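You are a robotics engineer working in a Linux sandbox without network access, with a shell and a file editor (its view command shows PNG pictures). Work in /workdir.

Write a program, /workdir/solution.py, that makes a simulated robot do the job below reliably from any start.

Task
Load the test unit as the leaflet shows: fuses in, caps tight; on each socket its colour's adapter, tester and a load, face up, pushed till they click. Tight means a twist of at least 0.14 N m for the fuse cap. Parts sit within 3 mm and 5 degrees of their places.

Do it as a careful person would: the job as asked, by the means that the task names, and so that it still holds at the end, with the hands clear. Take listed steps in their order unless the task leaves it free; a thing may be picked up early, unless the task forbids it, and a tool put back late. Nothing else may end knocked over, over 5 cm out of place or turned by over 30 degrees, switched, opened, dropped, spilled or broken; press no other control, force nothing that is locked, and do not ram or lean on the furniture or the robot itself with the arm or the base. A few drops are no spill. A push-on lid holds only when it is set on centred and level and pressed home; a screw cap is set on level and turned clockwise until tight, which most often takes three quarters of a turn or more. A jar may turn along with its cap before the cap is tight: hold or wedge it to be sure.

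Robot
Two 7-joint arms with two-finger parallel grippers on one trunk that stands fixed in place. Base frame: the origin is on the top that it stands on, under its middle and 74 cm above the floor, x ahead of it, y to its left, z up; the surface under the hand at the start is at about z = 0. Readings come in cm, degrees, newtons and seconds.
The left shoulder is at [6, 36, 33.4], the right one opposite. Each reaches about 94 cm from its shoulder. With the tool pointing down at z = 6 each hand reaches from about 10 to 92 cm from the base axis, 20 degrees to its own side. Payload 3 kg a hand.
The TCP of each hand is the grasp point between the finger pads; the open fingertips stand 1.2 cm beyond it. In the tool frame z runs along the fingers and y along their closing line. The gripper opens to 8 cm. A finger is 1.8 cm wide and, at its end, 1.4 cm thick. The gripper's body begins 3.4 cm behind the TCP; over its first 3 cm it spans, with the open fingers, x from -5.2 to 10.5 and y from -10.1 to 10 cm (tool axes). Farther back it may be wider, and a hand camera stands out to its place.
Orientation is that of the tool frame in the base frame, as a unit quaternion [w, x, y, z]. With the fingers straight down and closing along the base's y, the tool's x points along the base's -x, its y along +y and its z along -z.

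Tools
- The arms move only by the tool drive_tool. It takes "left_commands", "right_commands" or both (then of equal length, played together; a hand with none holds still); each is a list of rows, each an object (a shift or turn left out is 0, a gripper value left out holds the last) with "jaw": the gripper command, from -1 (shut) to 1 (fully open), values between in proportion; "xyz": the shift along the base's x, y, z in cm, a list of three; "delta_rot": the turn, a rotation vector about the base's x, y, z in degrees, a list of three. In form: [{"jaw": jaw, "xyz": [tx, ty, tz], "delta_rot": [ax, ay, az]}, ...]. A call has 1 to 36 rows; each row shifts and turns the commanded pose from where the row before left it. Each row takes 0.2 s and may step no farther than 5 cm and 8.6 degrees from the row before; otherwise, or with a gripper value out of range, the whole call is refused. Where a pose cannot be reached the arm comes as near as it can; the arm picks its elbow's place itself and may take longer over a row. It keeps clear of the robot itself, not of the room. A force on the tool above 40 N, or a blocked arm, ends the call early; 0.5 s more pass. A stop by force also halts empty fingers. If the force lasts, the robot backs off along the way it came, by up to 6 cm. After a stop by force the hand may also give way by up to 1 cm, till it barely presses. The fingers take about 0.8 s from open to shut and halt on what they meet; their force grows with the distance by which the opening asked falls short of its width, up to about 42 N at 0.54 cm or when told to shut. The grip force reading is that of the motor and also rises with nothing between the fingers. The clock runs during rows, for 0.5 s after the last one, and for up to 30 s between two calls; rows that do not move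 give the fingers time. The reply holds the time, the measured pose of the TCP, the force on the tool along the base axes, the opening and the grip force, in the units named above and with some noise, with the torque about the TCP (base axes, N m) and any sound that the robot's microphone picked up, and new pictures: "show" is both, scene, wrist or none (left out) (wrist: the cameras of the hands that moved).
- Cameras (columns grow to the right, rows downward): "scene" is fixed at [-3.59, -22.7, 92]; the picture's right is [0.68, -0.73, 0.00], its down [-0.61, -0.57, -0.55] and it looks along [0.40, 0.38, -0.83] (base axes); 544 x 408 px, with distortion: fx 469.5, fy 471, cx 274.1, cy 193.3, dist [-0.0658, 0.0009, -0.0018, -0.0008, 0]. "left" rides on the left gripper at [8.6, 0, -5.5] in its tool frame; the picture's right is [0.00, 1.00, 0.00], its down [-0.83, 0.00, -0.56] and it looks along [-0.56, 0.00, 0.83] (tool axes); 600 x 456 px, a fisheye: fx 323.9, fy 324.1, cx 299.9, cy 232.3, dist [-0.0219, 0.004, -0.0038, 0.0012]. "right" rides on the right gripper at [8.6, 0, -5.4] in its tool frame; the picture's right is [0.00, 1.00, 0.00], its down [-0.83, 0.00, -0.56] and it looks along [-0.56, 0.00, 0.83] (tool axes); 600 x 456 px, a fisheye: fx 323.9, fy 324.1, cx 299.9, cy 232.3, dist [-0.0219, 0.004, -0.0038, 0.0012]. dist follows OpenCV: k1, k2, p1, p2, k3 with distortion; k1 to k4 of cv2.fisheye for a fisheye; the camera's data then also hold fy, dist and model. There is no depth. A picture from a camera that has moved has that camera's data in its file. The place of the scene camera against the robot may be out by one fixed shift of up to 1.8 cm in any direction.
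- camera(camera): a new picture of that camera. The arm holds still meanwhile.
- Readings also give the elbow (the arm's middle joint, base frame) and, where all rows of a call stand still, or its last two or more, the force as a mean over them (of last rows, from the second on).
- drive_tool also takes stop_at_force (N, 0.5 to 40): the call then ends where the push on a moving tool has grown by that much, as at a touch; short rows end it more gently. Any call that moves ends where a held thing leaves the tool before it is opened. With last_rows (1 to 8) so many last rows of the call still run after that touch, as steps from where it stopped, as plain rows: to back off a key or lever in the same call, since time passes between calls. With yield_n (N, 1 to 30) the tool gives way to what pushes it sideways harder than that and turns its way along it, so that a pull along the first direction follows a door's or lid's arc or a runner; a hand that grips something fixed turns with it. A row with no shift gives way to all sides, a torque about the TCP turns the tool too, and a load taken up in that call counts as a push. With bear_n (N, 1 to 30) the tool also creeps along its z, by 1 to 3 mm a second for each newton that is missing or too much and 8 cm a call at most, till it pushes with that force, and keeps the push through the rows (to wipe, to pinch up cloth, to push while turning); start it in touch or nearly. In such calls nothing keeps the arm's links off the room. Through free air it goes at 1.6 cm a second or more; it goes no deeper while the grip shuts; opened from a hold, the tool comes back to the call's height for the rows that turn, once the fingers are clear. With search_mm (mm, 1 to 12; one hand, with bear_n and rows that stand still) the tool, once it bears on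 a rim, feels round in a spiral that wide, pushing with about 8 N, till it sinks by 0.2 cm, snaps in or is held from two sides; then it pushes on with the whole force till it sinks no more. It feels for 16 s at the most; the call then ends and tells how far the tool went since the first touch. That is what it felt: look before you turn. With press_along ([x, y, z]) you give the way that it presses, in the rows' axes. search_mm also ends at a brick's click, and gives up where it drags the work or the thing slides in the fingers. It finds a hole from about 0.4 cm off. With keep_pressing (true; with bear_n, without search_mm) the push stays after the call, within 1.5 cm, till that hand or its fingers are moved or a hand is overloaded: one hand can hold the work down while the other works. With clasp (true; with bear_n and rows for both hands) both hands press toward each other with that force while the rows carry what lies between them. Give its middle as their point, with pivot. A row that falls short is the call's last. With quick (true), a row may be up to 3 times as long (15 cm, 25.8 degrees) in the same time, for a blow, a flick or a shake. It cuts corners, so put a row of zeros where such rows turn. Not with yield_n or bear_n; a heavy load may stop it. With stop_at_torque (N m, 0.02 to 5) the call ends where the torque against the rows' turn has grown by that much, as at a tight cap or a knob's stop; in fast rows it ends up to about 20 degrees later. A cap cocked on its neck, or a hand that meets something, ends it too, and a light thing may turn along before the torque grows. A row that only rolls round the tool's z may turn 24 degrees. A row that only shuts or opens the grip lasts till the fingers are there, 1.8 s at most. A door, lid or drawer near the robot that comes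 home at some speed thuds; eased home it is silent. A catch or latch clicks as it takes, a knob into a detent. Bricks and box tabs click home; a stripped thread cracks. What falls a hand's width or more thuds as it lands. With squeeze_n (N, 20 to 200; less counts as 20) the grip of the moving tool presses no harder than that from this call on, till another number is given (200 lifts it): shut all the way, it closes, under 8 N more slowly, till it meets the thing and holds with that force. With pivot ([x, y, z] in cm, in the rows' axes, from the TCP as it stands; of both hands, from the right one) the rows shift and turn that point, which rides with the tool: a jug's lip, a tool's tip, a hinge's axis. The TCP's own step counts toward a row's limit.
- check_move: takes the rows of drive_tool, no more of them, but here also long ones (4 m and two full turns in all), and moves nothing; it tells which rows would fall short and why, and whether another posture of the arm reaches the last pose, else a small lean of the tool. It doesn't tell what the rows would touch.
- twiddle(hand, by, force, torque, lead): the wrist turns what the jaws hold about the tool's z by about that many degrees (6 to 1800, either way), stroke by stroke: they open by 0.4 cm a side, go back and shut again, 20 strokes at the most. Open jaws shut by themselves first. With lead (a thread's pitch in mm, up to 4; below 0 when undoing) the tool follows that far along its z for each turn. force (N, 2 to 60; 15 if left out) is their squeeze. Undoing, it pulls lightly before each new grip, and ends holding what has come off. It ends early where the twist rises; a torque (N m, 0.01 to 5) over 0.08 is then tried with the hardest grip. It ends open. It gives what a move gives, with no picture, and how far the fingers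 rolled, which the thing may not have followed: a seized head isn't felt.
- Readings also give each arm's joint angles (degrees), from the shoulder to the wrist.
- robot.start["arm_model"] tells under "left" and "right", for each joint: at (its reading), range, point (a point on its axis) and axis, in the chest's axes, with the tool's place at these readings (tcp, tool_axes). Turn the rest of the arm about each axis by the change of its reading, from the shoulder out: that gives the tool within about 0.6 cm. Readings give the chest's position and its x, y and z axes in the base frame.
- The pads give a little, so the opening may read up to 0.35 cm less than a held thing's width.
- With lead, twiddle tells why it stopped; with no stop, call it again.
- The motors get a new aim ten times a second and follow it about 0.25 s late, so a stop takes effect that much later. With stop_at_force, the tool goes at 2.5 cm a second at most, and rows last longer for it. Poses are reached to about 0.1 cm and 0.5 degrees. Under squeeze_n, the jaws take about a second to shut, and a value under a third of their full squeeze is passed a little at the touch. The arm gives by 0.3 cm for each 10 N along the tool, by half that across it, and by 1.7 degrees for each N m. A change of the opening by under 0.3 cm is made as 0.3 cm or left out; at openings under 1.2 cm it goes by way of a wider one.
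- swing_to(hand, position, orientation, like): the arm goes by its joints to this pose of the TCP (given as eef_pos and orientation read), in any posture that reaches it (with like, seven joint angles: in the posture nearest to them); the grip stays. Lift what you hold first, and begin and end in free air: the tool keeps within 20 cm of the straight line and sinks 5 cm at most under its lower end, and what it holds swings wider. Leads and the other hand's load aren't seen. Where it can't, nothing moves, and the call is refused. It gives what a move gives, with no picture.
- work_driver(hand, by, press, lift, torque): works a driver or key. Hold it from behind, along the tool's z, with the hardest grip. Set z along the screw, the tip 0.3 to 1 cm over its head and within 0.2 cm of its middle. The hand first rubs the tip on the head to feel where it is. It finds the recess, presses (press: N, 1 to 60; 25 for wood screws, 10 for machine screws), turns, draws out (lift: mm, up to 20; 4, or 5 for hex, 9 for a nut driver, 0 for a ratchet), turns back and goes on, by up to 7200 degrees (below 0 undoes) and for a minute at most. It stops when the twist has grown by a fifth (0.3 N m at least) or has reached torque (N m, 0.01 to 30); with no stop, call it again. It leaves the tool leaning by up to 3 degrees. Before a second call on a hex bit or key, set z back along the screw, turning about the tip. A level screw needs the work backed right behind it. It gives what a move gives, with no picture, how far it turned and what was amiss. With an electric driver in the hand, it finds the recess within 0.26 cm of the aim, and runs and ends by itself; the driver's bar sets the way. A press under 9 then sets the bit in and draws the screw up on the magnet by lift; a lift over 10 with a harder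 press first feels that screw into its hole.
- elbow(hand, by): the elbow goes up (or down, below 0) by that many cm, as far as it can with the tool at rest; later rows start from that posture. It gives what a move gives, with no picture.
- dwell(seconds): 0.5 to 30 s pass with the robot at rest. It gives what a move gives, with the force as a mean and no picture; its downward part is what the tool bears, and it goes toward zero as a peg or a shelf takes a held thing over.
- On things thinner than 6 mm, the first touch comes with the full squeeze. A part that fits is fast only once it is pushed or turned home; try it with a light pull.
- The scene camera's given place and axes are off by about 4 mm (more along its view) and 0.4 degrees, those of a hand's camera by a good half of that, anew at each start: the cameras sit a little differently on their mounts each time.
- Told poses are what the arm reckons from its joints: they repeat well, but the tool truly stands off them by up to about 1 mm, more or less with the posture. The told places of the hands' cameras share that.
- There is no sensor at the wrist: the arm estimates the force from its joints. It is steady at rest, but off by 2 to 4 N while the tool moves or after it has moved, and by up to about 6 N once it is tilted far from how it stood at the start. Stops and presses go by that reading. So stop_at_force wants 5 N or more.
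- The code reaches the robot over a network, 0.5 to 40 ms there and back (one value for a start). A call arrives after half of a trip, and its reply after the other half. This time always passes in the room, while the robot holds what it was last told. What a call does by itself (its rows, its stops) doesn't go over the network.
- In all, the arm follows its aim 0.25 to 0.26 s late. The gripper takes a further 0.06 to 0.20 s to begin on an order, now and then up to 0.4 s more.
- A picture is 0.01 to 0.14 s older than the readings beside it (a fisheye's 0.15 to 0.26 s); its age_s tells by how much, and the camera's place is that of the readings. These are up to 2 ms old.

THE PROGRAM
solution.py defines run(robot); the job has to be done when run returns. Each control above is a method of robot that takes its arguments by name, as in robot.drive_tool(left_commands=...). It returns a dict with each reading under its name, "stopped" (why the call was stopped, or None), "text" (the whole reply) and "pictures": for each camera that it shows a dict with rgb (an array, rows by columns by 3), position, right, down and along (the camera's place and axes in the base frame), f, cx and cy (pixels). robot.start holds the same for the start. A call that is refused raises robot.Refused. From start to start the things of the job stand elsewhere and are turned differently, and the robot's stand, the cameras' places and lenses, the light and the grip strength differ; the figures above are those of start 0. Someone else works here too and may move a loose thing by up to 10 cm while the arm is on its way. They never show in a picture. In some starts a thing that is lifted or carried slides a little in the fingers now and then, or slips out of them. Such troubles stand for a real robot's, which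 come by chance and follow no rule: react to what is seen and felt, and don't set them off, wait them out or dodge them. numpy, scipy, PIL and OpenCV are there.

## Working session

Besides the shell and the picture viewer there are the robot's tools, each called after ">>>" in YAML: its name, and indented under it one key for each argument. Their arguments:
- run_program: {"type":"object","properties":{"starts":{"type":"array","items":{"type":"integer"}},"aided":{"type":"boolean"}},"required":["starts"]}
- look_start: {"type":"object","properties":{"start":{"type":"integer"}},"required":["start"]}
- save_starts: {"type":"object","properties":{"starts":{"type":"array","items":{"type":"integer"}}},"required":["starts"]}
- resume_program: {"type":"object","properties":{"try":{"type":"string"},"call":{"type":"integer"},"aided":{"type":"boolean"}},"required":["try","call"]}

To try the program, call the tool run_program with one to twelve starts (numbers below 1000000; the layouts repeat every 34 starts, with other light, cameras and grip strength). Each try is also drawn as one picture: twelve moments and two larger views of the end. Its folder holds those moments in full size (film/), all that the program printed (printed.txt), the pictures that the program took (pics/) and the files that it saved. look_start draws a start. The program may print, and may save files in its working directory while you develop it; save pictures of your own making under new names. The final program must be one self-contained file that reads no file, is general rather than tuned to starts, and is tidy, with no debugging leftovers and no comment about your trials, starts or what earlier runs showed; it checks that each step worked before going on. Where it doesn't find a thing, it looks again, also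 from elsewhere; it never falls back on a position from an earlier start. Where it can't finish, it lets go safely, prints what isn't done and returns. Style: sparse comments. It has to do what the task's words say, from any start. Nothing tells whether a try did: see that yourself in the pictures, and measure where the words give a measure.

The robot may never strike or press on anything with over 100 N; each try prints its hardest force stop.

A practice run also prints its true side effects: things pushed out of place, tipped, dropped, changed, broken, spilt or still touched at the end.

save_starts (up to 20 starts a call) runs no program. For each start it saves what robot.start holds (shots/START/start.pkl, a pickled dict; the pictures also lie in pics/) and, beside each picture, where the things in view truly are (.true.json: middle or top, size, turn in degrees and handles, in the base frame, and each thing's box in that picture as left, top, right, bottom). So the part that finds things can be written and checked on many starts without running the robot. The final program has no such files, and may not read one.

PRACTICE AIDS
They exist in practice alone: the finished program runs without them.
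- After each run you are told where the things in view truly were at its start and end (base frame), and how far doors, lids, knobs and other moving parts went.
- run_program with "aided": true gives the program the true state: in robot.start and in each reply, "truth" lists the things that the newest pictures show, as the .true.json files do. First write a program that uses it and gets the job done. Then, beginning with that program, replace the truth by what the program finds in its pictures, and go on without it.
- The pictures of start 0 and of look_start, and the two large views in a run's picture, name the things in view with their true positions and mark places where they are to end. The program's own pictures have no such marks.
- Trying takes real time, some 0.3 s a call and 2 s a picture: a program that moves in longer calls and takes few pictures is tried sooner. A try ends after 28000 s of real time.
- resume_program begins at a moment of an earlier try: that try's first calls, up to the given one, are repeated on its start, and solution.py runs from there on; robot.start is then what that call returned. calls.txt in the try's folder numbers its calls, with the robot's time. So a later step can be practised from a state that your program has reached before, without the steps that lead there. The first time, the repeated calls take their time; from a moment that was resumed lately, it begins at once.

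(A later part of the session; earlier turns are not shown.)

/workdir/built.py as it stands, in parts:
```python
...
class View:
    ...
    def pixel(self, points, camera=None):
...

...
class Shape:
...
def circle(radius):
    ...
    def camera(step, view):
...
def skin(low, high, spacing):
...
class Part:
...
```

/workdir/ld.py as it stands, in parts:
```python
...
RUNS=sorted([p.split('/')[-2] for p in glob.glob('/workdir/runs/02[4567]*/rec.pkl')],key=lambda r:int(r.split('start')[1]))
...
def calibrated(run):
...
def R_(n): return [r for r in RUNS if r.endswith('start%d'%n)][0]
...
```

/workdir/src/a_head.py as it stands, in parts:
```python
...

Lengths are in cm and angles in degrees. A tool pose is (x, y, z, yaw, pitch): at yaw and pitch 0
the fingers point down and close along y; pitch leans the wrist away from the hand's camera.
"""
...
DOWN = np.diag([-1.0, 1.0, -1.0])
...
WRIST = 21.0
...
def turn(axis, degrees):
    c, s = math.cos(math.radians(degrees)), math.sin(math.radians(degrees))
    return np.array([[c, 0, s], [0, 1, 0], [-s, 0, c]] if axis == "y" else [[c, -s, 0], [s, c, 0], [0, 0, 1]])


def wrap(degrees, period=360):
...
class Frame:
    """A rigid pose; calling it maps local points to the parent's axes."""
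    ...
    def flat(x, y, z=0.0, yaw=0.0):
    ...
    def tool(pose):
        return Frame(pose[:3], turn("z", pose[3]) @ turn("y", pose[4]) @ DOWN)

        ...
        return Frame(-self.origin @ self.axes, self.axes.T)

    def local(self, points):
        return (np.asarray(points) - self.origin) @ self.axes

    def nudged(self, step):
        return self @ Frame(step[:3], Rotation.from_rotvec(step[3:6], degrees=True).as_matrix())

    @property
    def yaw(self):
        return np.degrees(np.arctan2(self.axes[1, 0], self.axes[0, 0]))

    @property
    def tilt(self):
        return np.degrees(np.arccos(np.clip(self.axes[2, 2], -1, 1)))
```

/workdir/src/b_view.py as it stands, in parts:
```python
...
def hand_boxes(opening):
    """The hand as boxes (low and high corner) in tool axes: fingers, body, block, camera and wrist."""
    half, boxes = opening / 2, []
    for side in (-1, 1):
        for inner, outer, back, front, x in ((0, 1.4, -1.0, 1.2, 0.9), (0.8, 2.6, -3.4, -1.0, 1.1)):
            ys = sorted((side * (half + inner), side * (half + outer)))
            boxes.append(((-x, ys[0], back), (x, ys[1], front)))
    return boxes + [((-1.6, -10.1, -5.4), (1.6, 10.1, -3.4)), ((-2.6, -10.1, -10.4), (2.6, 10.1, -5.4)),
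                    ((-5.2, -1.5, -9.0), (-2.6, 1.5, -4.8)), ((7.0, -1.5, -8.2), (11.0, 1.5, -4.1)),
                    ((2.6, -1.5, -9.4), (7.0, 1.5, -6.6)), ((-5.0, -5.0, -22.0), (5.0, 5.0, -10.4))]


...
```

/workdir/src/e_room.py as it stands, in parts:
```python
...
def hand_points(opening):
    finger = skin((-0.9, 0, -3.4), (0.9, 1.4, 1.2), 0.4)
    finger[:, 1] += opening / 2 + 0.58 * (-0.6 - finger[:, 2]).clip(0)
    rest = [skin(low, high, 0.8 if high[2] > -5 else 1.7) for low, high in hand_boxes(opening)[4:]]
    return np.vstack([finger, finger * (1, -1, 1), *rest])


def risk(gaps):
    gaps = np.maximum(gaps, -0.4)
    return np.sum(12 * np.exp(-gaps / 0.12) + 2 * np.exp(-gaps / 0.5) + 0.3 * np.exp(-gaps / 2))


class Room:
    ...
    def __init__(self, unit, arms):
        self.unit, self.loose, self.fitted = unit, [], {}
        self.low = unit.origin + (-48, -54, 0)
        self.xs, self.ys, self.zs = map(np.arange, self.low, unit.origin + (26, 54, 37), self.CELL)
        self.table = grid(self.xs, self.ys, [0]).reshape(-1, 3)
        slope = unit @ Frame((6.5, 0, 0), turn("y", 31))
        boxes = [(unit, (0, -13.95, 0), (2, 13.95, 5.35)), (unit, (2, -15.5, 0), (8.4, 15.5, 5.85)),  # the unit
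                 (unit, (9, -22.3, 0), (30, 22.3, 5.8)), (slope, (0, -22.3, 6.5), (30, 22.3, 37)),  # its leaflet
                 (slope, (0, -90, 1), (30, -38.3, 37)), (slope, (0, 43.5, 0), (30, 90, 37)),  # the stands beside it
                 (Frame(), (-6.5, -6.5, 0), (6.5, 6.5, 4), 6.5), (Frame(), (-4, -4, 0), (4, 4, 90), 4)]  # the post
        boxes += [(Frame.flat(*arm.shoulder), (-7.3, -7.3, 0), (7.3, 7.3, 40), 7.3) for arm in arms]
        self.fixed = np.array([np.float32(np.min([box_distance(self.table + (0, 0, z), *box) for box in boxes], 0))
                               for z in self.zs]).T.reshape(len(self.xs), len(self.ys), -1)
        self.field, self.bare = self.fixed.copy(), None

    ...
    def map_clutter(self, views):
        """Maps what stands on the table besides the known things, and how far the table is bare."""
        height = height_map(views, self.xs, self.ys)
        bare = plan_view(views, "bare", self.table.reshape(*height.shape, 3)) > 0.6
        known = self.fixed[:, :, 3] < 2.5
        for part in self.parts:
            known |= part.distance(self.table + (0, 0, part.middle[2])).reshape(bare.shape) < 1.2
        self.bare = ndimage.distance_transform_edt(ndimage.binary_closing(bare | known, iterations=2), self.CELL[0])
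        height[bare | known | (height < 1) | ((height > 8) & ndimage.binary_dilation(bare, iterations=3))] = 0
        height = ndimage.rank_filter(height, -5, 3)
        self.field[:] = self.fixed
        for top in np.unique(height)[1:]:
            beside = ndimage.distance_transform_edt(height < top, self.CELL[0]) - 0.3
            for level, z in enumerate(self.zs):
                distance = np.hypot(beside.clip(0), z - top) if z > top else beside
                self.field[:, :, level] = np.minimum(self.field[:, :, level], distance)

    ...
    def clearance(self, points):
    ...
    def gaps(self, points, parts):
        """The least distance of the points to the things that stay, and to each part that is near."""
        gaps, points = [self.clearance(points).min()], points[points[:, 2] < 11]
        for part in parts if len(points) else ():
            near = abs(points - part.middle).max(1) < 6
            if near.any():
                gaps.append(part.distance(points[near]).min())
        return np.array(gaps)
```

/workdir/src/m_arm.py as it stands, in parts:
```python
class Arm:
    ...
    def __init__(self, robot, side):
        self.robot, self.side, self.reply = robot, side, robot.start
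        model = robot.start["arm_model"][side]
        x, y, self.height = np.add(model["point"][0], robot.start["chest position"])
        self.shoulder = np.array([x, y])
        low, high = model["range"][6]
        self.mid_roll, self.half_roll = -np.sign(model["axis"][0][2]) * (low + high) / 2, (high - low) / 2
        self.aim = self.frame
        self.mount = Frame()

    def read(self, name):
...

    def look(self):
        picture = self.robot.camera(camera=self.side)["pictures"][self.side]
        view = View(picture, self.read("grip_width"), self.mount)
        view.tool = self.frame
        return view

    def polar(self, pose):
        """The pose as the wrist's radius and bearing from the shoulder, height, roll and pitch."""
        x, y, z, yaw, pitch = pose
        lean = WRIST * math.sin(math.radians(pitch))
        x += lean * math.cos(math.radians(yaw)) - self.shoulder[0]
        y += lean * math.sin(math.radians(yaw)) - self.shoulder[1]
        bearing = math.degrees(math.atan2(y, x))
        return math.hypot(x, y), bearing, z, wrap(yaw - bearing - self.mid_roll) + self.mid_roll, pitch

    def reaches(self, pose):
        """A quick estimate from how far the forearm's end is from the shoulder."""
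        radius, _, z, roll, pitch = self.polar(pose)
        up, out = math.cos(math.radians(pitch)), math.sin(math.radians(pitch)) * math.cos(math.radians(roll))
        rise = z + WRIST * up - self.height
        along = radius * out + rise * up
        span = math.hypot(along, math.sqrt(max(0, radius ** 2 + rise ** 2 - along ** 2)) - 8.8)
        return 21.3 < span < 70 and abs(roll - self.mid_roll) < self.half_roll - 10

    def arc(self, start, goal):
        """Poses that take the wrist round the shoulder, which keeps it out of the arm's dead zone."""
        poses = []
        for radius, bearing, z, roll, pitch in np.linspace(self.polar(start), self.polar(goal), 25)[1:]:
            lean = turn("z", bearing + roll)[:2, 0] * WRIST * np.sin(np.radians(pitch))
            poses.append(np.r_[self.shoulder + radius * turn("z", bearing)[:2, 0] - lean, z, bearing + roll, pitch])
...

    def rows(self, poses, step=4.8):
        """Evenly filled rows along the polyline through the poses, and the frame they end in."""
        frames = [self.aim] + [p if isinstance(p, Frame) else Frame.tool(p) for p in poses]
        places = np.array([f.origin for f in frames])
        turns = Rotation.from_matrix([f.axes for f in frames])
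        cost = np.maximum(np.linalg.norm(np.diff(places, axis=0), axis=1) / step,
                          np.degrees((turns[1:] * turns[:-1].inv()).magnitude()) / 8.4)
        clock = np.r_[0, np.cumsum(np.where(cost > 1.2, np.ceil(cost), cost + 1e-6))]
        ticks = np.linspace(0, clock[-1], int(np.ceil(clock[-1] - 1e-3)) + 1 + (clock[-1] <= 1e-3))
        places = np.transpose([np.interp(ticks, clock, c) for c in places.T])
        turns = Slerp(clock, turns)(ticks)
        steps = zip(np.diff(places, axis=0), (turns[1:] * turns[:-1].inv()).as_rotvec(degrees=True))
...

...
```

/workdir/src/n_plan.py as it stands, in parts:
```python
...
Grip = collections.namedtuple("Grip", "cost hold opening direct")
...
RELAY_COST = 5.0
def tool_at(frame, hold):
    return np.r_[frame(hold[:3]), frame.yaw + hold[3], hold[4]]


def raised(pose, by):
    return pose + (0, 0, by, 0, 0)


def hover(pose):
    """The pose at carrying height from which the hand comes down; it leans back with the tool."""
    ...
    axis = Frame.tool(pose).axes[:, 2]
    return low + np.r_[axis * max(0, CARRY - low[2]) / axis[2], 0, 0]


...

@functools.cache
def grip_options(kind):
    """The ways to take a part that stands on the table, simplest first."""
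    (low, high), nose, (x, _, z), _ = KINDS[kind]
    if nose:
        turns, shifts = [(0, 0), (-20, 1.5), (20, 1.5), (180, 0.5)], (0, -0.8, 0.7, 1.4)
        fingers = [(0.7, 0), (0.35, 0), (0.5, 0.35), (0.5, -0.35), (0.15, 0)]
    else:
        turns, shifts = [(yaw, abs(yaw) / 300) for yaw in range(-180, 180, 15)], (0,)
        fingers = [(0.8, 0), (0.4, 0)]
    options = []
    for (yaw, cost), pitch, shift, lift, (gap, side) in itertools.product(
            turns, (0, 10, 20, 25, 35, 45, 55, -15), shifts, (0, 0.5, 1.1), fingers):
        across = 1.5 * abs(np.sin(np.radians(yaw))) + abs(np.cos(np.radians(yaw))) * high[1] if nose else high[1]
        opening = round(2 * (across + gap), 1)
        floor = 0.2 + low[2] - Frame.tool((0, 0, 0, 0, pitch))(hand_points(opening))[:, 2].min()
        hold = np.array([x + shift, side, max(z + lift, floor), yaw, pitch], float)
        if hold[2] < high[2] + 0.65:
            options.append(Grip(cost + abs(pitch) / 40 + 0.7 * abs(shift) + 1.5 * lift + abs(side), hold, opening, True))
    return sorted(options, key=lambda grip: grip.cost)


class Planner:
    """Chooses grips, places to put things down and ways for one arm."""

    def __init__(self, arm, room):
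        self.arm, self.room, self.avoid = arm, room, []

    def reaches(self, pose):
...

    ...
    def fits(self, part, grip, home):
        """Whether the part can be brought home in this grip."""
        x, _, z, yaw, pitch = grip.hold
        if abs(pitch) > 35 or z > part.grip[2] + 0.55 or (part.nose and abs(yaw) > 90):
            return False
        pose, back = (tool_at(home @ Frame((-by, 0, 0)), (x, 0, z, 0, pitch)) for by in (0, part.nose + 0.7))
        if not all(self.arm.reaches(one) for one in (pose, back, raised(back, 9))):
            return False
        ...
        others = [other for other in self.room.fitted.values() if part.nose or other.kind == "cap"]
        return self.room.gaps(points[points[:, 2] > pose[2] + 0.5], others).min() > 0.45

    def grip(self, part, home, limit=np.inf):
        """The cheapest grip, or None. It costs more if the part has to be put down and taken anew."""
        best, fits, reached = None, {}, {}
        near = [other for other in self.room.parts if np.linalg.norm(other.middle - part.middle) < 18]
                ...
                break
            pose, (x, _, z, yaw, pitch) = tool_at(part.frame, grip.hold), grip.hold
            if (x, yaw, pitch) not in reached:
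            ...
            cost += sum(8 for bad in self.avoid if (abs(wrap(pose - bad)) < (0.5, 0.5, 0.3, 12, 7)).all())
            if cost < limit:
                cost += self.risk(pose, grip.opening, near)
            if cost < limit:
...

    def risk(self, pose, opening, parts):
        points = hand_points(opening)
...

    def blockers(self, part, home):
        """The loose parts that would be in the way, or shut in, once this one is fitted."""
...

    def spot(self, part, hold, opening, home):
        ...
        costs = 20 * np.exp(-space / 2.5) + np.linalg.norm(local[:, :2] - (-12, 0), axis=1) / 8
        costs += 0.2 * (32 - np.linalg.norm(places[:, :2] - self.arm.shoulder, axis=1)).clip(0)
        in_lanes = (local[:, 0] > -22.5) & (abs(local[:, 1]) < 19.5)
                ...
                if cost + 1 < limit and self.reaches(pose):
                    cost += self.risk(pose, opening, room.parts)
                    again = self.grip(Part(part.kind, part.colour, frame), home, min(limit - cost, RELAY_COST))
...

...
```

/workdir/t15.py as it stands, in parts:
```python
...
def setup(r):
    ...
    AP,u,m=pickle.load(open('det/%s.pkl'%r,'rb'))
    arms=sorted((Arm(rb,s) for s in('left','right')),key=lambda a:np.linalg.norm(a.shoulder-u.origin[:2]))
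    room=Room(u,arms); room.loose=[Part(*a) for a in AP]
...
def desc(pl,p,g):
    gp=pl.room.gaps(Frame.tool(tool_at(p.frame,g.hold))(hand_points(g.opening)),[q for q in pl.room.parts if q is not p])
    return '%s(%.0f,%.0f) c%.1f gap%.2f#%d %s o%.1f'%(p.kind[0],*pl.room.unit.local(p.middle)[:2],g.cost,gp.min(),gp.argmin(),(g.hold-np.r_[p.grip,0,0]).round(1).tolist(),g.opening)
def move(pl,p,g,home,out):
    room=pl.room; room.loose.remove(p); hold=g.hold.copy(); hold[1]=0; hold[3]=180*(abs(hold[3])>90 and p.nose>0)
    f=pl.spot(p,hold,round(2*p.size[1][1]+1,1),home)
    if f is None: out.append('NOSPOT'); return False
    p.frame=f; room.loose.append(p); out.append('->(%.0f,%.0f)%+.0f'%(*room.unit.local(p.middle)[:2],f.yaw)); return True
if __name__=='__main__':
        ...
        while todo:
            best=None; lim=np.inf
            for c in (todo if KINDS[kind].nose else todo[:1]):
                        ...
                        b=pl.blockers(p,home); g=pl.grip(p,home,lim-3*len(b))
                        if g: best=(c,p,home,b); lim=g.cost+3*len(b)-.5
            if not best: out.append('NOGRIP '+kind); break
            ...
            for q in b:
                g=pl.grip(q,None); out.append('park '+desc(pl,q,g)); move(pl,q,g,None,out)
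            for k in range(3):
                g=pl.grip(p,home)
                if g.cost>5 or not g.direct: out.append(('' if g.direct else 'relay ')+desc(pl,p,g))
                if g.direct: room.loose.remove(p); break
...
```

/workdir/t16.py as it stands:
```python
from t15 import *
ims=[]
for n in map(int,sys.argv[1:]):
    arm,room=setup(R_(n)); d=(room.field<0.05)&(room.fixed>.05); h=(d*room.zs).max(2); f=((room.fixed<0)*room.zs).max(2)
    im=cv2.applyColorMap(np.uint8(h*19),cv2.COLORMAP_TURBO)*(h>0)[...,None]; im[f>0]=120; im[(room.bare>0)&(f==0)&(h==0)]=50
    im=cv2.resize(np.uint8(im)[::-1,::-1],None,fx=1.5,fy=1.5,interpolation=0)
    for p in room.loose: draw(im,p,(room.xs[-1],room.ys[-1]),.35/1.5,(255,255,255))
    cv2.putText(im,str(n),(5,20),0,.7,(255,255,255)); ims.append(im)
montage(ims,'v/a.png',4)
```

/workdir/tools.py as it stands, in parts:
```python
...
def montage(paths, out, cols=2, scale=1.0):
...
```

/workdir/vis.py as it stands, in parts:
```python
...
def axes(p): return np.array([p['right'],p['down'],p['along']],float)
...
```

```bash
cd /workdir; cat v/p0.txt v/p1.txt | sort -n | sed 's/\.0,/,/g; s/\.0\]/]/g; s/, /,/g' | cut -c1-600 | head -12;  python3 t16.py $(seq 0 11)
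```

```text
0 26s relay c(-27,1) c6.8 gap1.40#0 [0,0,0,0,35] o4.4 | ->(-10,3)+0 | park l(-6,-8) c1.9 gap0.90#0 [0,0,0.1,0,-15] o4.2 | ->(-23,-11)+30 | relay a(-17,20) c9.7 gap0.47#1 [0,0,0.5,0,25] o5.1 | ->(-13,-0)+0 | relay a(-17,27) c10.1 gap0.94#0 [0.7,0,0,-20,45] o6.6 | ->(-16,-2)+0 | park l(-14,-10) c1.0 gap2.59#4 [0,0,0,0,0] o4.2 | ->(-20,-21)+0 | t(2,-22) c11.4 gap0.19#4 [-0.8,0,0.5,20,-15] o4.7 | relay l(10,-32) c8.1 gap0.71#0 [0,0,0.2,180,45] o4.2 | ->(-23,-12)+60
1 33s park l(-7,-11) c1.5 gap1.40#0 [0,0,0.1,0,-15] o4.2 | ->(-30,-15)+90 | relay a(-18,21) c10.6 gap0.45#1 [0,0,1.1,0,25] o5.1 | ->(-12,-0)-0 | relay a(-17,27) c9.9 gap0.43#0 [-0.8,0,1.1,0,20] o5.8 | ->(-12,-0)-0 | relay l(-10,-32) c8.6 gap0.64#0 [0,0,0.1,-20,-15] o5.1 | ->(-25,-12)+30 | relay l(7,-25) c14.4 gap0.15#0 [0,0,1.1,20,0] o5.1 | ->(-25,-12)-0
2 50s relay f(-4,9) c6.9 gap0.87#2 [0,0,0,-30,0] o2.6 | NOSPOT | park t(-12,-14) c1.3 gap1.88#2 [0,0,0.1,0,10] o3.8 | ->(-30,19)-30 | relay l(-12,-33) c9.9 gap0.33#0 [-0.8,0,0,-20,0] o5.1 | ->(-8,-21)-0 | relay l(3,-21) c10.8 gap0.45#0 [-0.8,0,1.1,0,-15] o4.2 | ->(-8,-24)+60
3 31s relay f(-25,26) c7.8 gap0.70#0 [0,0,0,60,35] o2.6 | ->(-14,-12)-0 | park l(-3,-11) c1.5 gap1.67#0 [0,0,0.1,0,-15] o4.2 | ->(-20,-20)-0 | relay a(-19,20) c10.6 gap0.61#1 [0,0,1.1,0,35] o5.1 | ->(-13,-0)-0 | relay a(-17,27) c9.9 gap0.85#0 [0,0,0.5,-20,45] o6.6 | ->(-14,-4)+30 | relay l(-12,-33) c13.4 gap0.28#0 [1.4,0,1.1,20,25] o5.1 | ->(-23,-12)-0
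4 50s f(-25,-34) c23.4 gap-0.05#0 [0,0,0.5,-60,20] o2.6 | a(-19,20) c6.6 gap0.33#1 [-0.8,-0.4,0,20,0] o6.2 | park t(-8,-12) c1.0 gap3.20#3 [0,0,0,0,0] o3.8 | ->(-29,21)-30 | a(-18,27) c5.3 gap0.30#0 [1.4,0,0.5,0,-15] o5.8 | a(-7,21) c9.5 gap0.26#1 [0,0,0.5,0,10] o4.7 | park l(-16,-12) c1.5 gap2.56#4 [0,0,0.1,0,20] o4.2 | ->(-29,21)-0 | relay t(-27,-6) c7.0 gap1.85#0 [0,0,0.3,0,45] o3.8 | ->(-17,-8)-0 | l(-11,-28) c6.4 gap0.23#0 [-0.8,0,0,-20,10] o5.1 | relay l(3,-22) c12.0 gap0.55#0 [-0.8,0,1.1,20,-15] o5.1 | ->(-8,-24)+60 | l(13,-29) c342.4 gap-3.38#0 [0,0,0.1,0,20] o4.2
5 27s relay a(-17,21) c11.2 gap0.33#1 [0,0,1.1,0,20] o5.1 | ->(-13,1)-0 | relay a(-17,27) c10.4 gap1.19#0 [0.7,0,0,-20,55] o6.6 | ->(-23,-12)-0 | l(-5,-33) c6.5 gap0.20#0 [0,0,0.2,0,25] o3.5
6 30s relay a(-17,20) c9.8 gap0.42#1 [0,0,0.5,0,25] o5.1 | ->(-12,-0)+0 | relay a(-17,27) c10.2 gap0.73#0 [0,0,1.1,-20,20] o6.6 | ->(-12,-0)+0 | relay l(-11,-30) c8.3 gap0.89#0 [0,0,0.1,-20,-15] o5.1 | ->(-24,-12)+30
7 21s relay c(-23,-17) c7.1 gap1.40#1 [0,0,0,0,35] o4.4 | ->(-11,3)-0 | park t(-12,-8) c1.1 gap2.96#3 [0,0,0.1,0,10] o3.8 | ->(-32,15)+30 | a(-17,20) c6.4 gap0.22#1 [0,0,0.5,0,0] o5.1 | park t(-10,-16) c1.3 gap2.15#2 [0,0,0.1,0,10] o3.8 | ->(-6,21)-30 | relay t(-25,-29) c12.1 gap0.37#2 [0.7,0,0.5,20,45] o4.7 | ->(-14,12)-30 | relay l(-8,-32) c16.8 gap0.17#0 [1.4,0.4,1.1,20,35] o4.7 | ->(-7,-24)-30
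8 26s relay f(-33,-1) c6.8 gap2.96#2 [0,0,0,-45,35] o2.6 | ->(-12,-2)+0 | relay c(-28,19) c10.0 gap0.62#3 [0,0,0.5,45,55] o4.4 | ->(-11,2)+90 | park t(-4,-9) c1.5 gap1.84#1 [0,0,0.2,0,-15] o3.8 | ->(-23,-15)+0 | relay a(-17,20) c8.6 gap0.45#1 [0,0,0.5,0,25] o5.8 | ->(-12,-0)+0 | relay a(-17,27) c10.5 gap1.01#0 [0.7,0,0,-20,55] o6.6 | ->(-17,-6)-90 | park l(-12,-12) c1.0 gap2.79#4 [0,0,0,0,0] o4.2 | ->(-9,-19)+0 | relay l(-10,-32) c14.4 gap0.18#0 [-0.8,0,1.1,-20,-15] o5.1 | ->(-24,-12)+30
9 29s relay f(-39,-4) c7.5 gap1.30#0 [0,0,0,45,55] o2.6 | ->(-14,-8)+0 | t(-16,-32) c5.2 gap0.33#0 [-0.8,0,0.1,-20,10] o4.7 | relay t(-25,-15) c7.7 gap0.97#1 [0,0,0.3,0,45] o3.8 | ->(-16,1)+90 | l(-7,-33) c5.3 gap0.51#0 [1.4,0,0.2,20,25] o5.1
10 43s relay c(16,25) c48.1 gap-0.13#0 [0,0,0.5,135,55] o3.6 | ->(-11,-0)-90 | relay a(-16,20) c9.4 gap0.49#1 [0,0,0.5,0,20] o5.1 | ->(-13,-0)+0 | park l(-2,-17) c5.7 gap0.52#0 [0,0,1.1,20,0] o5.1 | ->(-8,21)+0 | relay a(-17,27) c11.2 gap0.43#0 [0,0,1.1,-20,25] o6.6 | ->(-13,-0)+0 | relay l(8,-26) c14.2 gap0.22#0 [-0.8,-0.4,1.1,20,0] o4.7 | ->(-20,-10)+0 | relay l(3,-34) c24.9 gap0.01#0 [1.4,0.4,1.1,20,10] o4.7 | ->(-23,-12)+0
11 34s park t(-5,-15) c1.5 gap0.93#0 [0,0,0,0,0] o3.8 | ->(-8,19)-0 | relay l(1,-33) c9.7 gap0.46#0 [-0.8,0,1.1,0,-15] o4.2 | ->(-8,-22)+60 | relay l(3,-22) c10.2 gap0.65#0 [0,0,1.1,20,0] o5.1 | ->(-8,-24)-0
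```

View /workdir/v/a.png

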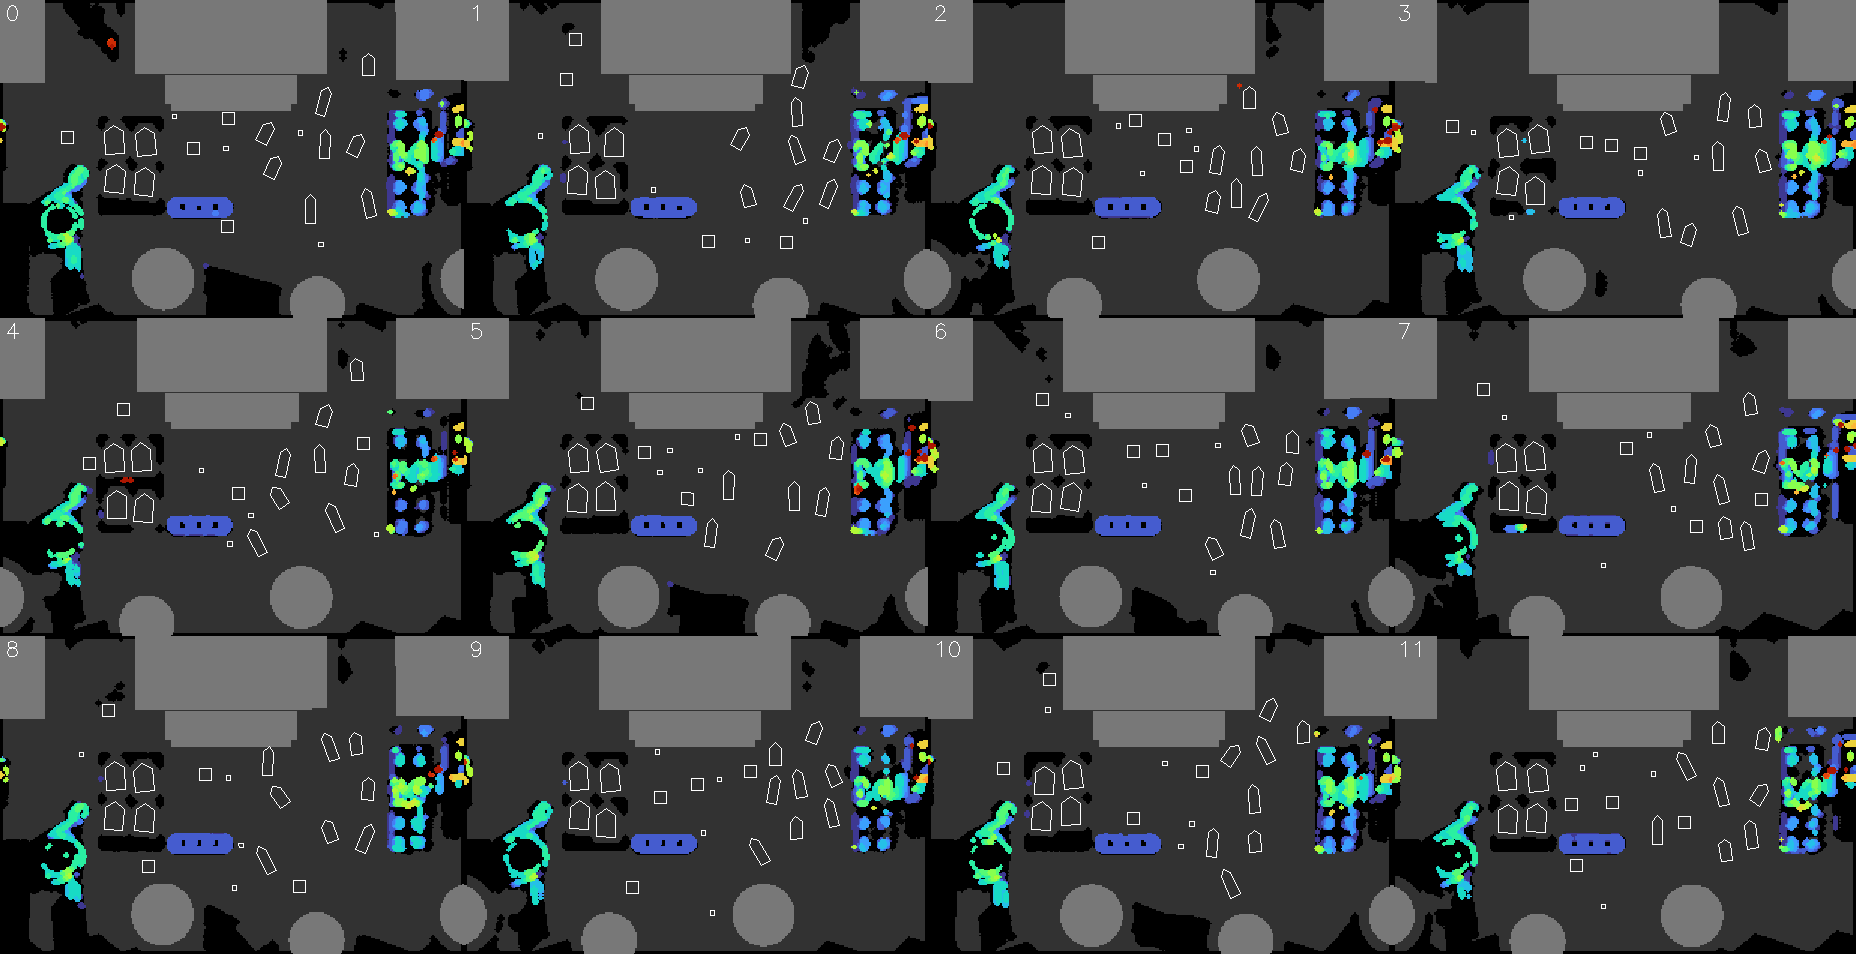

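```bash
cd /workdir; kill -- -$(cat /tmp/bash_jobs.1000/09ceb74ae4ec/pid) 2>/dev/null; python3 - <<'E'
s=open('/workdir/src/a_head.py').read()
s=s.replace('''A tool pose is (x, y, z, yaw, pitch): at yaw and pitch 0
the fingers point down and close along y; pitch leans the wrist away from the hand's camera.''','''A tool pose is (x, y, z, yaw, pitch, bank). With all angles
0 the fingers point down and close along y; pitch leans the wrist away from the hand's camera, bank to the side.''')
s=s.replace('''    return np.array([[c, 0, s], [0, 1, 0], [-s, 0, c]] if axis == "y" else [[c, -s, 0], [s, c, 0], [0, 0, 1]])
''','''    return np.array({"x": [[1, 0, 0], [0, c, -s], [0, s, c]], "y": [[c, 0, s], [0, 1, 0], [-s, 0, c]],
                     "z": [[c, -s, 0], [s, c, 0], [0, 0, 1]]}[axis])
''')
s=s.replace('turn("y", pose[4]) @ DOWN','turn("y", pose[4]) @ turn("x", pose[5]) @ DOWN')
open('/workdir/src/a_head.py','w').write(s)
s=open('/workdir/src/m_arm.py').read()
a=s.index('    @property\n    def pose('); b=s.index('    def look(')
s=s[:a]+'''    @property
    def pose(self):
        return np.r_[self.aim.origin, Rotation.from_matrix(self.aim.axes @ DOWN).as_euler("ZYX", degrees=True)]

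'''+s[b:]
a=s.index('    def polar('); b=s.index('    def rows(')
s=s[:a]+'''    def polar(self, pose):
        """The pose with the wrist's radius and bearing from the shoulder for x and y, and the wrist's roll for yaw."""
        x, y, _ = Frame.tool(pose)((0, 0, -WRIST)) - self.shoulder
        bearing = math.degrees(math.atan2(y, x))
        return math.hypot(x, y), bearing, pose[2], wrap(pose[3] - bearing - self.mid_roll) + self.mid_roll, *pose[4:]

    def reaches(self, pose):
        """A quick estimate, from how far the forearm's end is from the shoulder."""
        tool = Frame.tool(pose)
        span = tool((0, 0, -WRIST)) - self.shoulder
        along, roll = span @ tool.axes[:, 2], pose[3] - math.degrees(math.atan2(span[1], span[0]))
        distance = math.hypot(along, math.sqrt(max(0, span @ span - along ** 2)) - 8.8)
        return 21.3 < distance < 70 and abs(wrap(roll - self.mid_roll)) < self.half_roll - 10

    def arc(self, start, goal):
        """Poses that take the wrist round the shoulder, which keeps it out of the arm's dead zone."""
        poses = []
        for radius, bearing, z, roll, *lean in np.linspace(self.polar(start), self.polar(goal), 25)[1:]:
            wrist = Frame.tool((*self.shoulder + radius * turn("z", bearing)[:, 0], bearing + roll, *lean))
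            poses.append(np.array([*wrist((0, 0, WRIST))[:2], z, bearing + roll, *lean]))
        return poses

'''+s[b:]
s=s.replace('''        x, y, self.height = np.add(model["point"][0], robot.start["chest position"])
        self.shoulder = np.array([x, y])
''','''        self.shoulder = np.add(model["point"][0], robot.start["chest position"])
''')
open('/workdir/src/m_arm.py','w').write(s)
s=open('/workdir/src/e_room.py').read()
s=s.replace("Frame.flat(*arm.shoulder)","Frame.flat(*arm.shoulder[:2])").replace("(0, -22.3, 6.5), (30, 22.3, 37)","(0, -21.7, 6.5), (30, 21.7, 37)")
s=s.replace('''        height[bare | known | (height < 1) | ((height > 8) & ndimage.binary_dilation(bare, iterations=3))] = 0
''','''        height[bare | known | (height < 1)] = 0
        for top, least in ((8, 150), (3.3, 40)):  # small, tall patches are mismatches
            patches = ndimage.label(height > top)[0]
            height[(patches > 0) & (np.bincount(patches.ravel())[patches] < least)] = 0
''')
s=s.replace('''    gaps = np.maximum(gaps, -0.4)
    return np.sum(12 * np.exp(-gaps / 0.12) + 2 * np.exp(-gaps / 0.5) + 0.3 * np.exp(-gaps / 2))''','''    return np.sum(12 * np.exp(-gaps.clip(0) / 0.12) + 2 * np.exp(-gaps / 0.5) + 0.3 * np.exp(-gaps / 2))''')
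s=s.replace('''        gaps, points = [self.clearance(points).min()], points[points[:, 2] < 11]
''','''        gaps, points = [self.clearance(points).min() - 0.3], points[points[:, 2] < 11]
''')
open('/workdir/src/e_room.py','w').write(s)
s=open('/workdir/src/n_plan.py').read()
s=s.replace("frame.yaw + hold[3], hold[4]]","frame.yaw + hold[3], hold[4:]]").replace("(0, 0, by, 0, 0)","(0, 0, by, 0, 0, 0)").replace("/ axis[2], 0, 0]","/ axis[2], 0, 0, 0]")
a=s.index('@functools.cache\ndef grip_options'); b=s.index('class Planner')
s=s[:a]+'''@functools.cache
def grip_options(kind):
    """The ways to take a part that stands on the table, simplest first. Plugs may be taken askew or end to end."""
    (low, high), nose, (x, _, z), _ = KINDS[kind]
    middle, length = (low[0] + nose) / 2, nose - low[0]
    if nose:
        turns = [(x + shift, yaw, high[1] + abs(wrap(yaw, 180)) / 45, 0.7 * abs(shift) + abs(wrap(yaw, 180)) / 20)
                 for yaw in (0, -20, 20, 160, 180, 200) for shift in (0, -0.8, 0.7, 1.4)]
        turns += [(middle, yaw + skew, length / 2 + abs(skew) / 50, 1.5 + abs(skew) / 15)
                  for yaw in (-90, 90) for skew in (0, -15, 15)]
    else:
        turns = [(0, yaw, high[1], abs(yaw) / 300) for yaw in range(-180, 180, 15)]
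    stances = [(lift, 0, gap, 0) for lift in (0, 0.5, 1.0) for gap in (0.75, 0.4)]
    stances += [(lift, 0, *fingers) for lift in (0, 0.5) for fingers in ((0.5, 0.3), (0.5, -0.3), (0.2, 0)) if nose]
    stances += [(0, bank, 0.7, 0) for bank in (-15, 15) if kind != "fuse"]
    options = []
    for (x, yaw, half, cost), pitch, (lift, bank, gap, side) in itertools.product(
            turns, (0, 10, 20, 25, 35, 45, 55, 65, -15), stances):
        opening = min(8, round(2 * (half + gap), 1))
        floor = low[2] + 0.2 - Frame.tool((0, 0, 0, 0, pitch, bank))(hand_points(opening))[:, 2].min()
        hold = np.array([x, side, max(z + lift, floor), yaw, pitch, bank], float)
        if hold[2] < high[2] + 0.65:
            cost += abs(pitch) / 40 + abs(bank) / 10 + 1.5 * lift + abs(side)
            options.append(Grip(cost, hold, opening, not bank and not (nose and yaw)))
    return sorted(options, key=lambda grip: grip.cost)


'''+s[b:]
s=s.replace('''        x, _, z, yaw, pitch = grip.hold
        if abs(pitch) > 35 or z > part.grip[2] + 0.55 or (part.nose and abs(yaw) > 90):
            return False
        pose, back = (tool_at(home @ Frame((-by, 0, 0)), (x, 0, z, 0, pitch)) for by in (0, part.nose + 0.7))
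''','''        x, _, z, _, pitch, _ = grip.hold
        if abs(pitch) > 35 or z > part.grip[2] + 0.55:
            return False
        pose, back = (tool_at(home @ Frame((-by, 0, 0)), (x, 0, z, 0, pitch, 0)) for by in (0, part.nose + 0.7))
''').replace("others).min() > 0.45","others).min() > 0.4")
a=s.index('            pose, (x, _, z, yaw, pitch) ='); b=s.index('            if cost < limit:\n                cost += self.risk(pose, grip.opening, near)')
s=s[:a]+'''            key = tuple(grip.hold[::2])
            if grip.direct and key not in fits:
                fits[key] = home is None or self.fits(part, grip, home)
            pose, direct = tool_at(part.frame, grip.hold), grip.direct and fits[key]
            cost = grip.cost + RELAY_COST * (home is not None and not direct)
            cost += sum(8 for bad in self.avoid if (abs(wrap(pose - bad)) < (0.5, 0.5, 0.3, 12, 7, 7)).all())
'''+s[b:]
s=s.replace('''            if cost < limit:
                best, limit = grip._replace(cost=cost, direct=fits[key]), cost''','''            if cost < limit and self.reaches(pose):
                best, limit = grip._replace(cost=cost, direct=direct), cost''').replace("best, fits, reached = None, {}, {}","best, fits = None, {}")
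s=s.replace('''            if cost < limit:
                cost += self.risk(pose, grip.opening, near)''','''            if cost >= limit or not self.arm.reaches(pose):
                continue
            cost += self.risk(pose, grip.opening, near, limit - cost)''')
a=s.index('    def risk(self'); b=s.index('    def blockers')
s=s[:a]+'''    def risk(self, pose, opening, parts, limit=np.inf):
        points = hand_points(opening)
        rough = risk(self.room.gaps(Frame.tool(pose)(points[::7]), []))
        if rough > limit:
            return rough
        gaps = self.room.gaps(Frame.tool(pose)(points), parts)
        gaps[0] = min(gaps[0], self.room.clearance(Frame.tool(hover(pose))(points[::3])).min() - 0.3)
        return risk(gaps)

'''+s[b:]
s=s.replace("self.arm.shoulder, axis=1)","self.arm.shoulder[:2], axis=1)")
s=s.replace("cost += self.risk(pose, opening, room.parts)","cost += self.risk(pose, opening, room.parts, limit - cost)")
open('/workdir/src/n_plan.py','w').write(s)
s=open('/workdir/t15.py').read()
s=s.replace("a.shoulder-u.origin[:2]","a.shoulder-u.origin").replace("np.r_[p.grip,0,0]","np.r_[p.grip,0,0,0]").replace("hold[3]=180*(abs(hold[3])>90 and p.nose>0)","hold[3]=90*round(hold[3]/90)*(p.nose>0); hold[5]=0")
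s=s.replace("round(2*p.size[1][1]+1,1)","g.opening")
s=s.replace("best=None; lim=np.inf","best=None; lim=5").replace("                        if g: best","                        if g or not best: best").replace("; lim=g.cost+3*len(b)-.5","\n                        if g: lim=g.cost+3*len(b)-.5")
s=s.replace("if g.cost>5 or not g.direct: out","if g.cost>(4 if g.direct else 10): out").replace("out.append('park '+desc(pl,q,g))","out.append('park '+(desc(pl,q,g) if g.cost>4 else ''))").replace("out.append('->(%.0f,%.0f)%+.0f'%(*room.unit.local(p.middle)[:2],f.yaw))","out.append('>')")
open('/workdir/t15.py','w').write(s)
E
rm det/*.map.pkl; (timeout 550 python3 t15.py 0 2 4 6 8 10 12 14 16 > v/p0.txt 2>&1 & timeout 550 python3 t15.py 1 3 5 7 9 11 13 15 17 > v/p1.txt 2>&1; wait); cat v/p0.txt v/p1.txt | sort -n | sed 's/\.0,/,/g; s/\.0\]/]/g; s/, /,/g; s/ | / /g'
```

```text
0 13s f(-1,13) c6.3 gap0.19#0 [0,0,0,0,0,0] o2.5 > park  > > > park  > > > >
1 11s > park  > > > >
2 12s park  > > > >
3 16s > park  > relay a(-19,20) c10.1 gap0.54#1 [0,0,0.5,20,35,0] o6.8 > > > >
4 20s > > park  > a(-18,27) c4.3 gap0.31#0 [-0.8,0,0.5,0,0,0] o5.9 park  > > relay l(13,-29) c36.1 gap-0.96#0 [-0.8,0,0.7,160,55,-15] o5.1 > > >
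5 13s > > >
6 17s > > >
7 10s f(-1,-6) c4.6 gap0.23#0 [0,0,0,0,0,0] o2.5 > a(-7,20) c4.1 gap0.38#2 [0,0,0.5,0,0,0] o5.2 a(-17,20) c6.5 gap0.37#2 [0,0,0.5,0,0,0] o4.8 park  > a(-8,27) c4.8 gap0.28#0 [-0.8,0,0.5,0,10,0] o5.9 park  > relay t(-25,-29) c11.4 gap0.37#2 [0.7,0,0.5,20,45,0] o4.8 > >
8 15s > relay c(-28,19) c10.8 gap0.43#0 [0,0,0.5,45,55,0] o4.3 > > park  > > park  > t(-22,-31) c6.4 gap0.20#0 [1.4,0,0.5,0,0,0] o3.9 >
9 15s f(-1,9) c14.6 gap0.01#0 [0,0,0,0,0,0] o2.5 > a(-19,21) c6.6 gap0.36#1 [0,0,0.5,0,0,0] o4.8 > > l(-2,-19) c7.2 gap0.20#0 [0,0,0.5,0,10,0] o4.3 l(-7,-33) c5.3 gap0.33#0 [1.4,0,0.2,0,25,0] o3.6
10 18s relay c(16,25) c14.0 gap0.16#0 [0,0,0,-60,-15,-15] o4.2 > > park  > > >
11 13s a(-17,20) c4.0 gap0.41#1 [0,0,0.5,0,0,0] o5.2 park  > > >
12 23s > a(-8,20) c4.3 gap0.34#2 [0,0,0.5,0,0,0] o5.2 > park  > > > > >
13 27s f(-1,-13) c17.0 gap-0.32#0 [0,0,0,0,0,0] o2.5 > > > >
14 17s > a(-18,21) c4.2 gap0.37#1 [0,0,0.5,0,0,0] o5.2 > > > >
15 24s f(-1,-3) c16.6 gap-0.01#0 [0,0,0.5,0,0,0] o2.5 park  > > > >
16 15s > a(-8,20) c6.6 gap0.21#2 [0.7,0,0.5,0,0,0] o5.2 a(-17,20) c7.0 gap0.31#1 [0,0,0.5,0,0,0] o4.8 park  > > >
17 13s > park  > park  > park  > > > >
```

```bash
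cd /workdir; python3 - <<'E'
s=open('/workdir/src/e_room.py').read()
s=s.replace('''    rest = [skin(low, high, 0.8 if high[2] > -5 else 1.7) for low, high in hand_boxes(opening)[4:]]
    return np.vstack([finger, finger * (1, -1, 1), *rest])''','''    body = [skin(low, high, 0.8 if high[2] > -5 else 1.7) for low, high in hand_boxes(opening)[4:]]
    wrist = [np.insert(circle(4.8), 2, z, 1) for z in np.arange(-26, -10, 2)]
    return np.vstack([finger, finger * (1, -1, 1), *body, *wrist])''')
s=s.replace("(slope, (0, -90, 1), (30, -38.3, 37)), (slope, (0, 43.5, 0), (30, 90, 37))","(slope, (0.9, -90, 0), (30, -38.7, 37)), (slope, (0.5, 43.7, 0), (30, 90, 37))")
s=s.replace(".min() - 0.3], points",".min() - 0.1], points").replace("self.CELL[0]) - 0.3","self.CELL[0]) - 0.5").replace("np.hypot(beside.clip(0), z - top) if z > top else beside","np.hypot(beside.clip(0), z - top - 0.2) if z > top + 0.2 else beside")
open('/workdir/src/e_room.py','w').write(s)
s=open('/workdir/src/b_view.py').read()
s=s.replace(", ((-5.0, -5.0, -22.0), (5.0, 5.0, -10.4))]","]").replace("fingers, body, block, camera and wrist","fingers, body, block and camera")
open('/workdir/src/b_view.py','w').write(s)
s=open('/workdir/src/n_plan.py').read()
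s=s.replace(".min() - 0.3)",".min() - 0.1)")
s=s.replace("turns = [(0, yaw, high[1], abs(yaw) / 300) for yaw in range(-180, 180, 15)]","turns = [(shift, yaw, high[1], abs(yaw) / 300 + 2 * abs(shift))\n                 for yaw in range(-180, 180, 15) for shift in ((0, -0.5) if abs(yaw) < 20 else (0,))]")
s=s.replace("(0, 10, 20, 25, 35, 45, 55, 65, -15)","(0, 8, 15, 25, 35, 45, 55, 65, -15)")
open('/workdir/src/n_plan.py','w').write(s)
E
rm det/*.map.pkl; (timeout 570 python3 t15.py $(seq 0 2 33) > v/p0.txt 2>&1 & timeout 570 python3 t15.py $(seq 1 2 33) > v/p1.txt 2>&1; wait); cat v/p0.txt v/p1.txt | sort -n | sed 's/\.0,/,/g; s/\.0\]/]/g; s/, /,/g; s/ | / /g'
```

```text
0 11s > park  > > > park  > > > >
1 11s > park  > > > >
2 11s park  > > > >
3 13s > park  > relay a(-19,20) c10.1 gap0.54#1 [0,0,0.5,20,35,0] o6.8 > > > >
4 14s > > park  > a(-18,27) c5.2 gap0.24#0 [-0.8,0,0.5,0,0,0] o5.9 park  > > relay l(13,-29) c24.2 gap-0.38#0 [1,0,0.1,90,15,0] o6.7 > > >
5 11s > > >
6 12s > > >
7 10s > a(-7,20) c4.1 gap0.38#2 [0,0,0.5,0,0,0] o5.2 a(-17,20) c6.5 gap0.37#2 [0,0,0.5,0,0,0] o4.8 park  > a(-8,27) c4.2 gap0.37#0 [-0.8,0,0.5,0,15,0] o5.9 park  > > relay t(-25,-29) c11.4 gap0.37#2 [0.7,0,0.5,20,45,0] o4.8 > >
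8 16s > relay c(-28,19) c10.2 gap0.62#3 [0,0,0.5,45,55,0] o4.3 > > park  > > park  > > >
9 18s > a(-19,21) c6.6 gap0.36#1 [0,0,0.5,0,0,0] o4.8 > > t(-16,-32) c4.4 gap0.28#0 [-0.8,0,0.2,0,15,0] o3.9 > l(-7,-33) c5.0 gap0.42#0 [1.4,0,0.5,0,8,0] o3.6 >
10 13s relay c(16,25) c11.0 gap0.36#0 [0,0,0,-60,-15,-15] o4.2 > > park  > > >
11 11s a(-17,20) c4.0 gap0.41#1 [0,0,0.5,0,0,0] o5.2 park  > > >
12 13s > a(-8,20) c4.3 gap0.34#2 [0,0,0.5,0,0,0] o5.2 > park  > > > > >
13 15s > > > >
14 15s > a(-18,21) c4.2 gap0.37#1 [0,0,0.5,0,0,0] o5.2 > > >
15 13s park  > > > >
16 18s > a(-8,20) c6.6 gap0.21#2 [0.7,0,0.5,0,0,0] o5.2 a(-17,20) c7.0 gap0.31#1 [0,0,0.5,0,0,0] o4.8 park  > a(-18,26) c4.6 gap0.28#0 [-0.8,0,0.5,0,0,0] o5.9 > >
17 14s > park  > park  > park  > > > >
18 14s > a(-8,20) c6.5 gap0.36#1 [0,0,0.5,0,0,0] o4.8 park  > > l(-9,-28) c5.9 gap0.28#0 [1.4,0,0.5,0,35,0] o4.3 >
19 15s > > park  > > > >
20 13s > > > park  > > > l(1,-22) c5.0 gap0.32#0 [-0.8,0,0.5,0,0,0] o4.3
21 17s > > park  > > park  > > >
22 13s > park  > > > l(2,-26) c4.7 gap0.30#0 [0.7,0,0.5,0,15,0] o4.3
23 13s > > > > l(-2,-21) c6.1 gap0.29#3 [-0.8,0,0.5,0,-15,0] o4.3
24 16s > park  > > park  > > >
25 13s relay c(-25,19) c11.8 gap0.25#2 [0,0,0,-30,45,0] o4.3 > > park  > > >
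26 15s f(1,-8) c29.1 gap-0.99#0 [-0.5,0,0,0,0,0] o2.5 > > > >
27 23s > > > park  > a(-19,26) c4.3 gap0.32#0 [-0.8,0,0.5,0,8,0] o5.9 > > >
28 16s > park  > a(-8,27) c4.1 gap0.38#0 [-0.8,0,0.5,0,15,0] o5.9 > relay t(-19,-33) c10.3 gap0.43#1 [1.4,0.3,0.2,-90,-15,0] o7.7 > > > >
29 11s > park  > a(-18,27) c5.4 gap0.22#0 [-0.8,0,0.5,0,0,0] o5.9 > >
30 20s > > park  > > > > >
31 18s f(-1,-5) c6.4 gap0.24#0 [-0.5,0,0.5,0,0,0] o2.5 > > > l(0,-34) c5.6 gap0.35#0 [1.4,0,0.5,0,-15,0] o3.6
32 9s > a(-8,20) c6.0 gap0.24#2 [0.7,0,0.5,0,0,0] o5.2 > park  > > > >
33 11s > park  > t(-10,-23) c4.5 gap0.33#2 [0,0,0.1,0,8,0] o3.2 > > >
```

```bash
cd /workdir; cat > t17.py <<'E'
from t15 import *
for r in RUNS:
    AP,u,m=pickle.load(open('det/%s.pkl'%r,'rb')); P=[Part(*a) for a in AP]
    o=['%s(%.2f,%.2f)'%(p.kind[0],*u.local(p.middle)[:2]) for p in P if u.local(p.middle)[0]>-1.8 and abs(u.local(p.middle)[1])<19]
    if o: print(r[9:],o)
V,T,u,m,s=calibrated(R_(26)); print([u.local(t['centre']) for t in T if 'cartridge' in t['name']])
ims=[]
for i in (1,2,3,4,5,6):
    v=V[i]; c=np.int32(v.pixel(u([[.7,-7.6,2]]))[0]); im=np.uint8(255*np.clip(v.rgb/230,0,1)**.7)[...,::-1]
    ims.append(cv2.rotate(cv2.resize(cv2.getRectSubPix(im,(140,110),tuple(map(float,c))),None,fx=4,fy=4,interpolation=cv2.INTER_CUBIC),cv2.ROTATE_180))
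montage(ims,'v/a.png',3)
E
python3 t17.py
```

```text
0 ['f(-1.39,13.01)']
7 ['f(-1.43,-6.35)']
9 ['f(-1.21,8.62)']
13 ['f(-0.88,-12.64)']
14 ['f(-0.94,-14.37)']
15 ['f(-1.19,-3.17)']
22 ['f(-1.23,7.40)']
23 ['f(-0.52,16.26)']
26 ['f(0.85,-7.61)']
29 ['c(-1.67,-7.60)', 't(0.45,-18.98)']
31 ['f(-0.74,-4.58)']
32 ['f(-1.65,-12.46)']
33 ['f(-1.57,-10.39)']
[array([-4.46,  0.05,  1.9 ]), array([ 0.84, -7.44,  1.9 ]), array([-8.47,  8.65,  1.9 ]), array([-17.27,   1.54,   1.9 ])]
```

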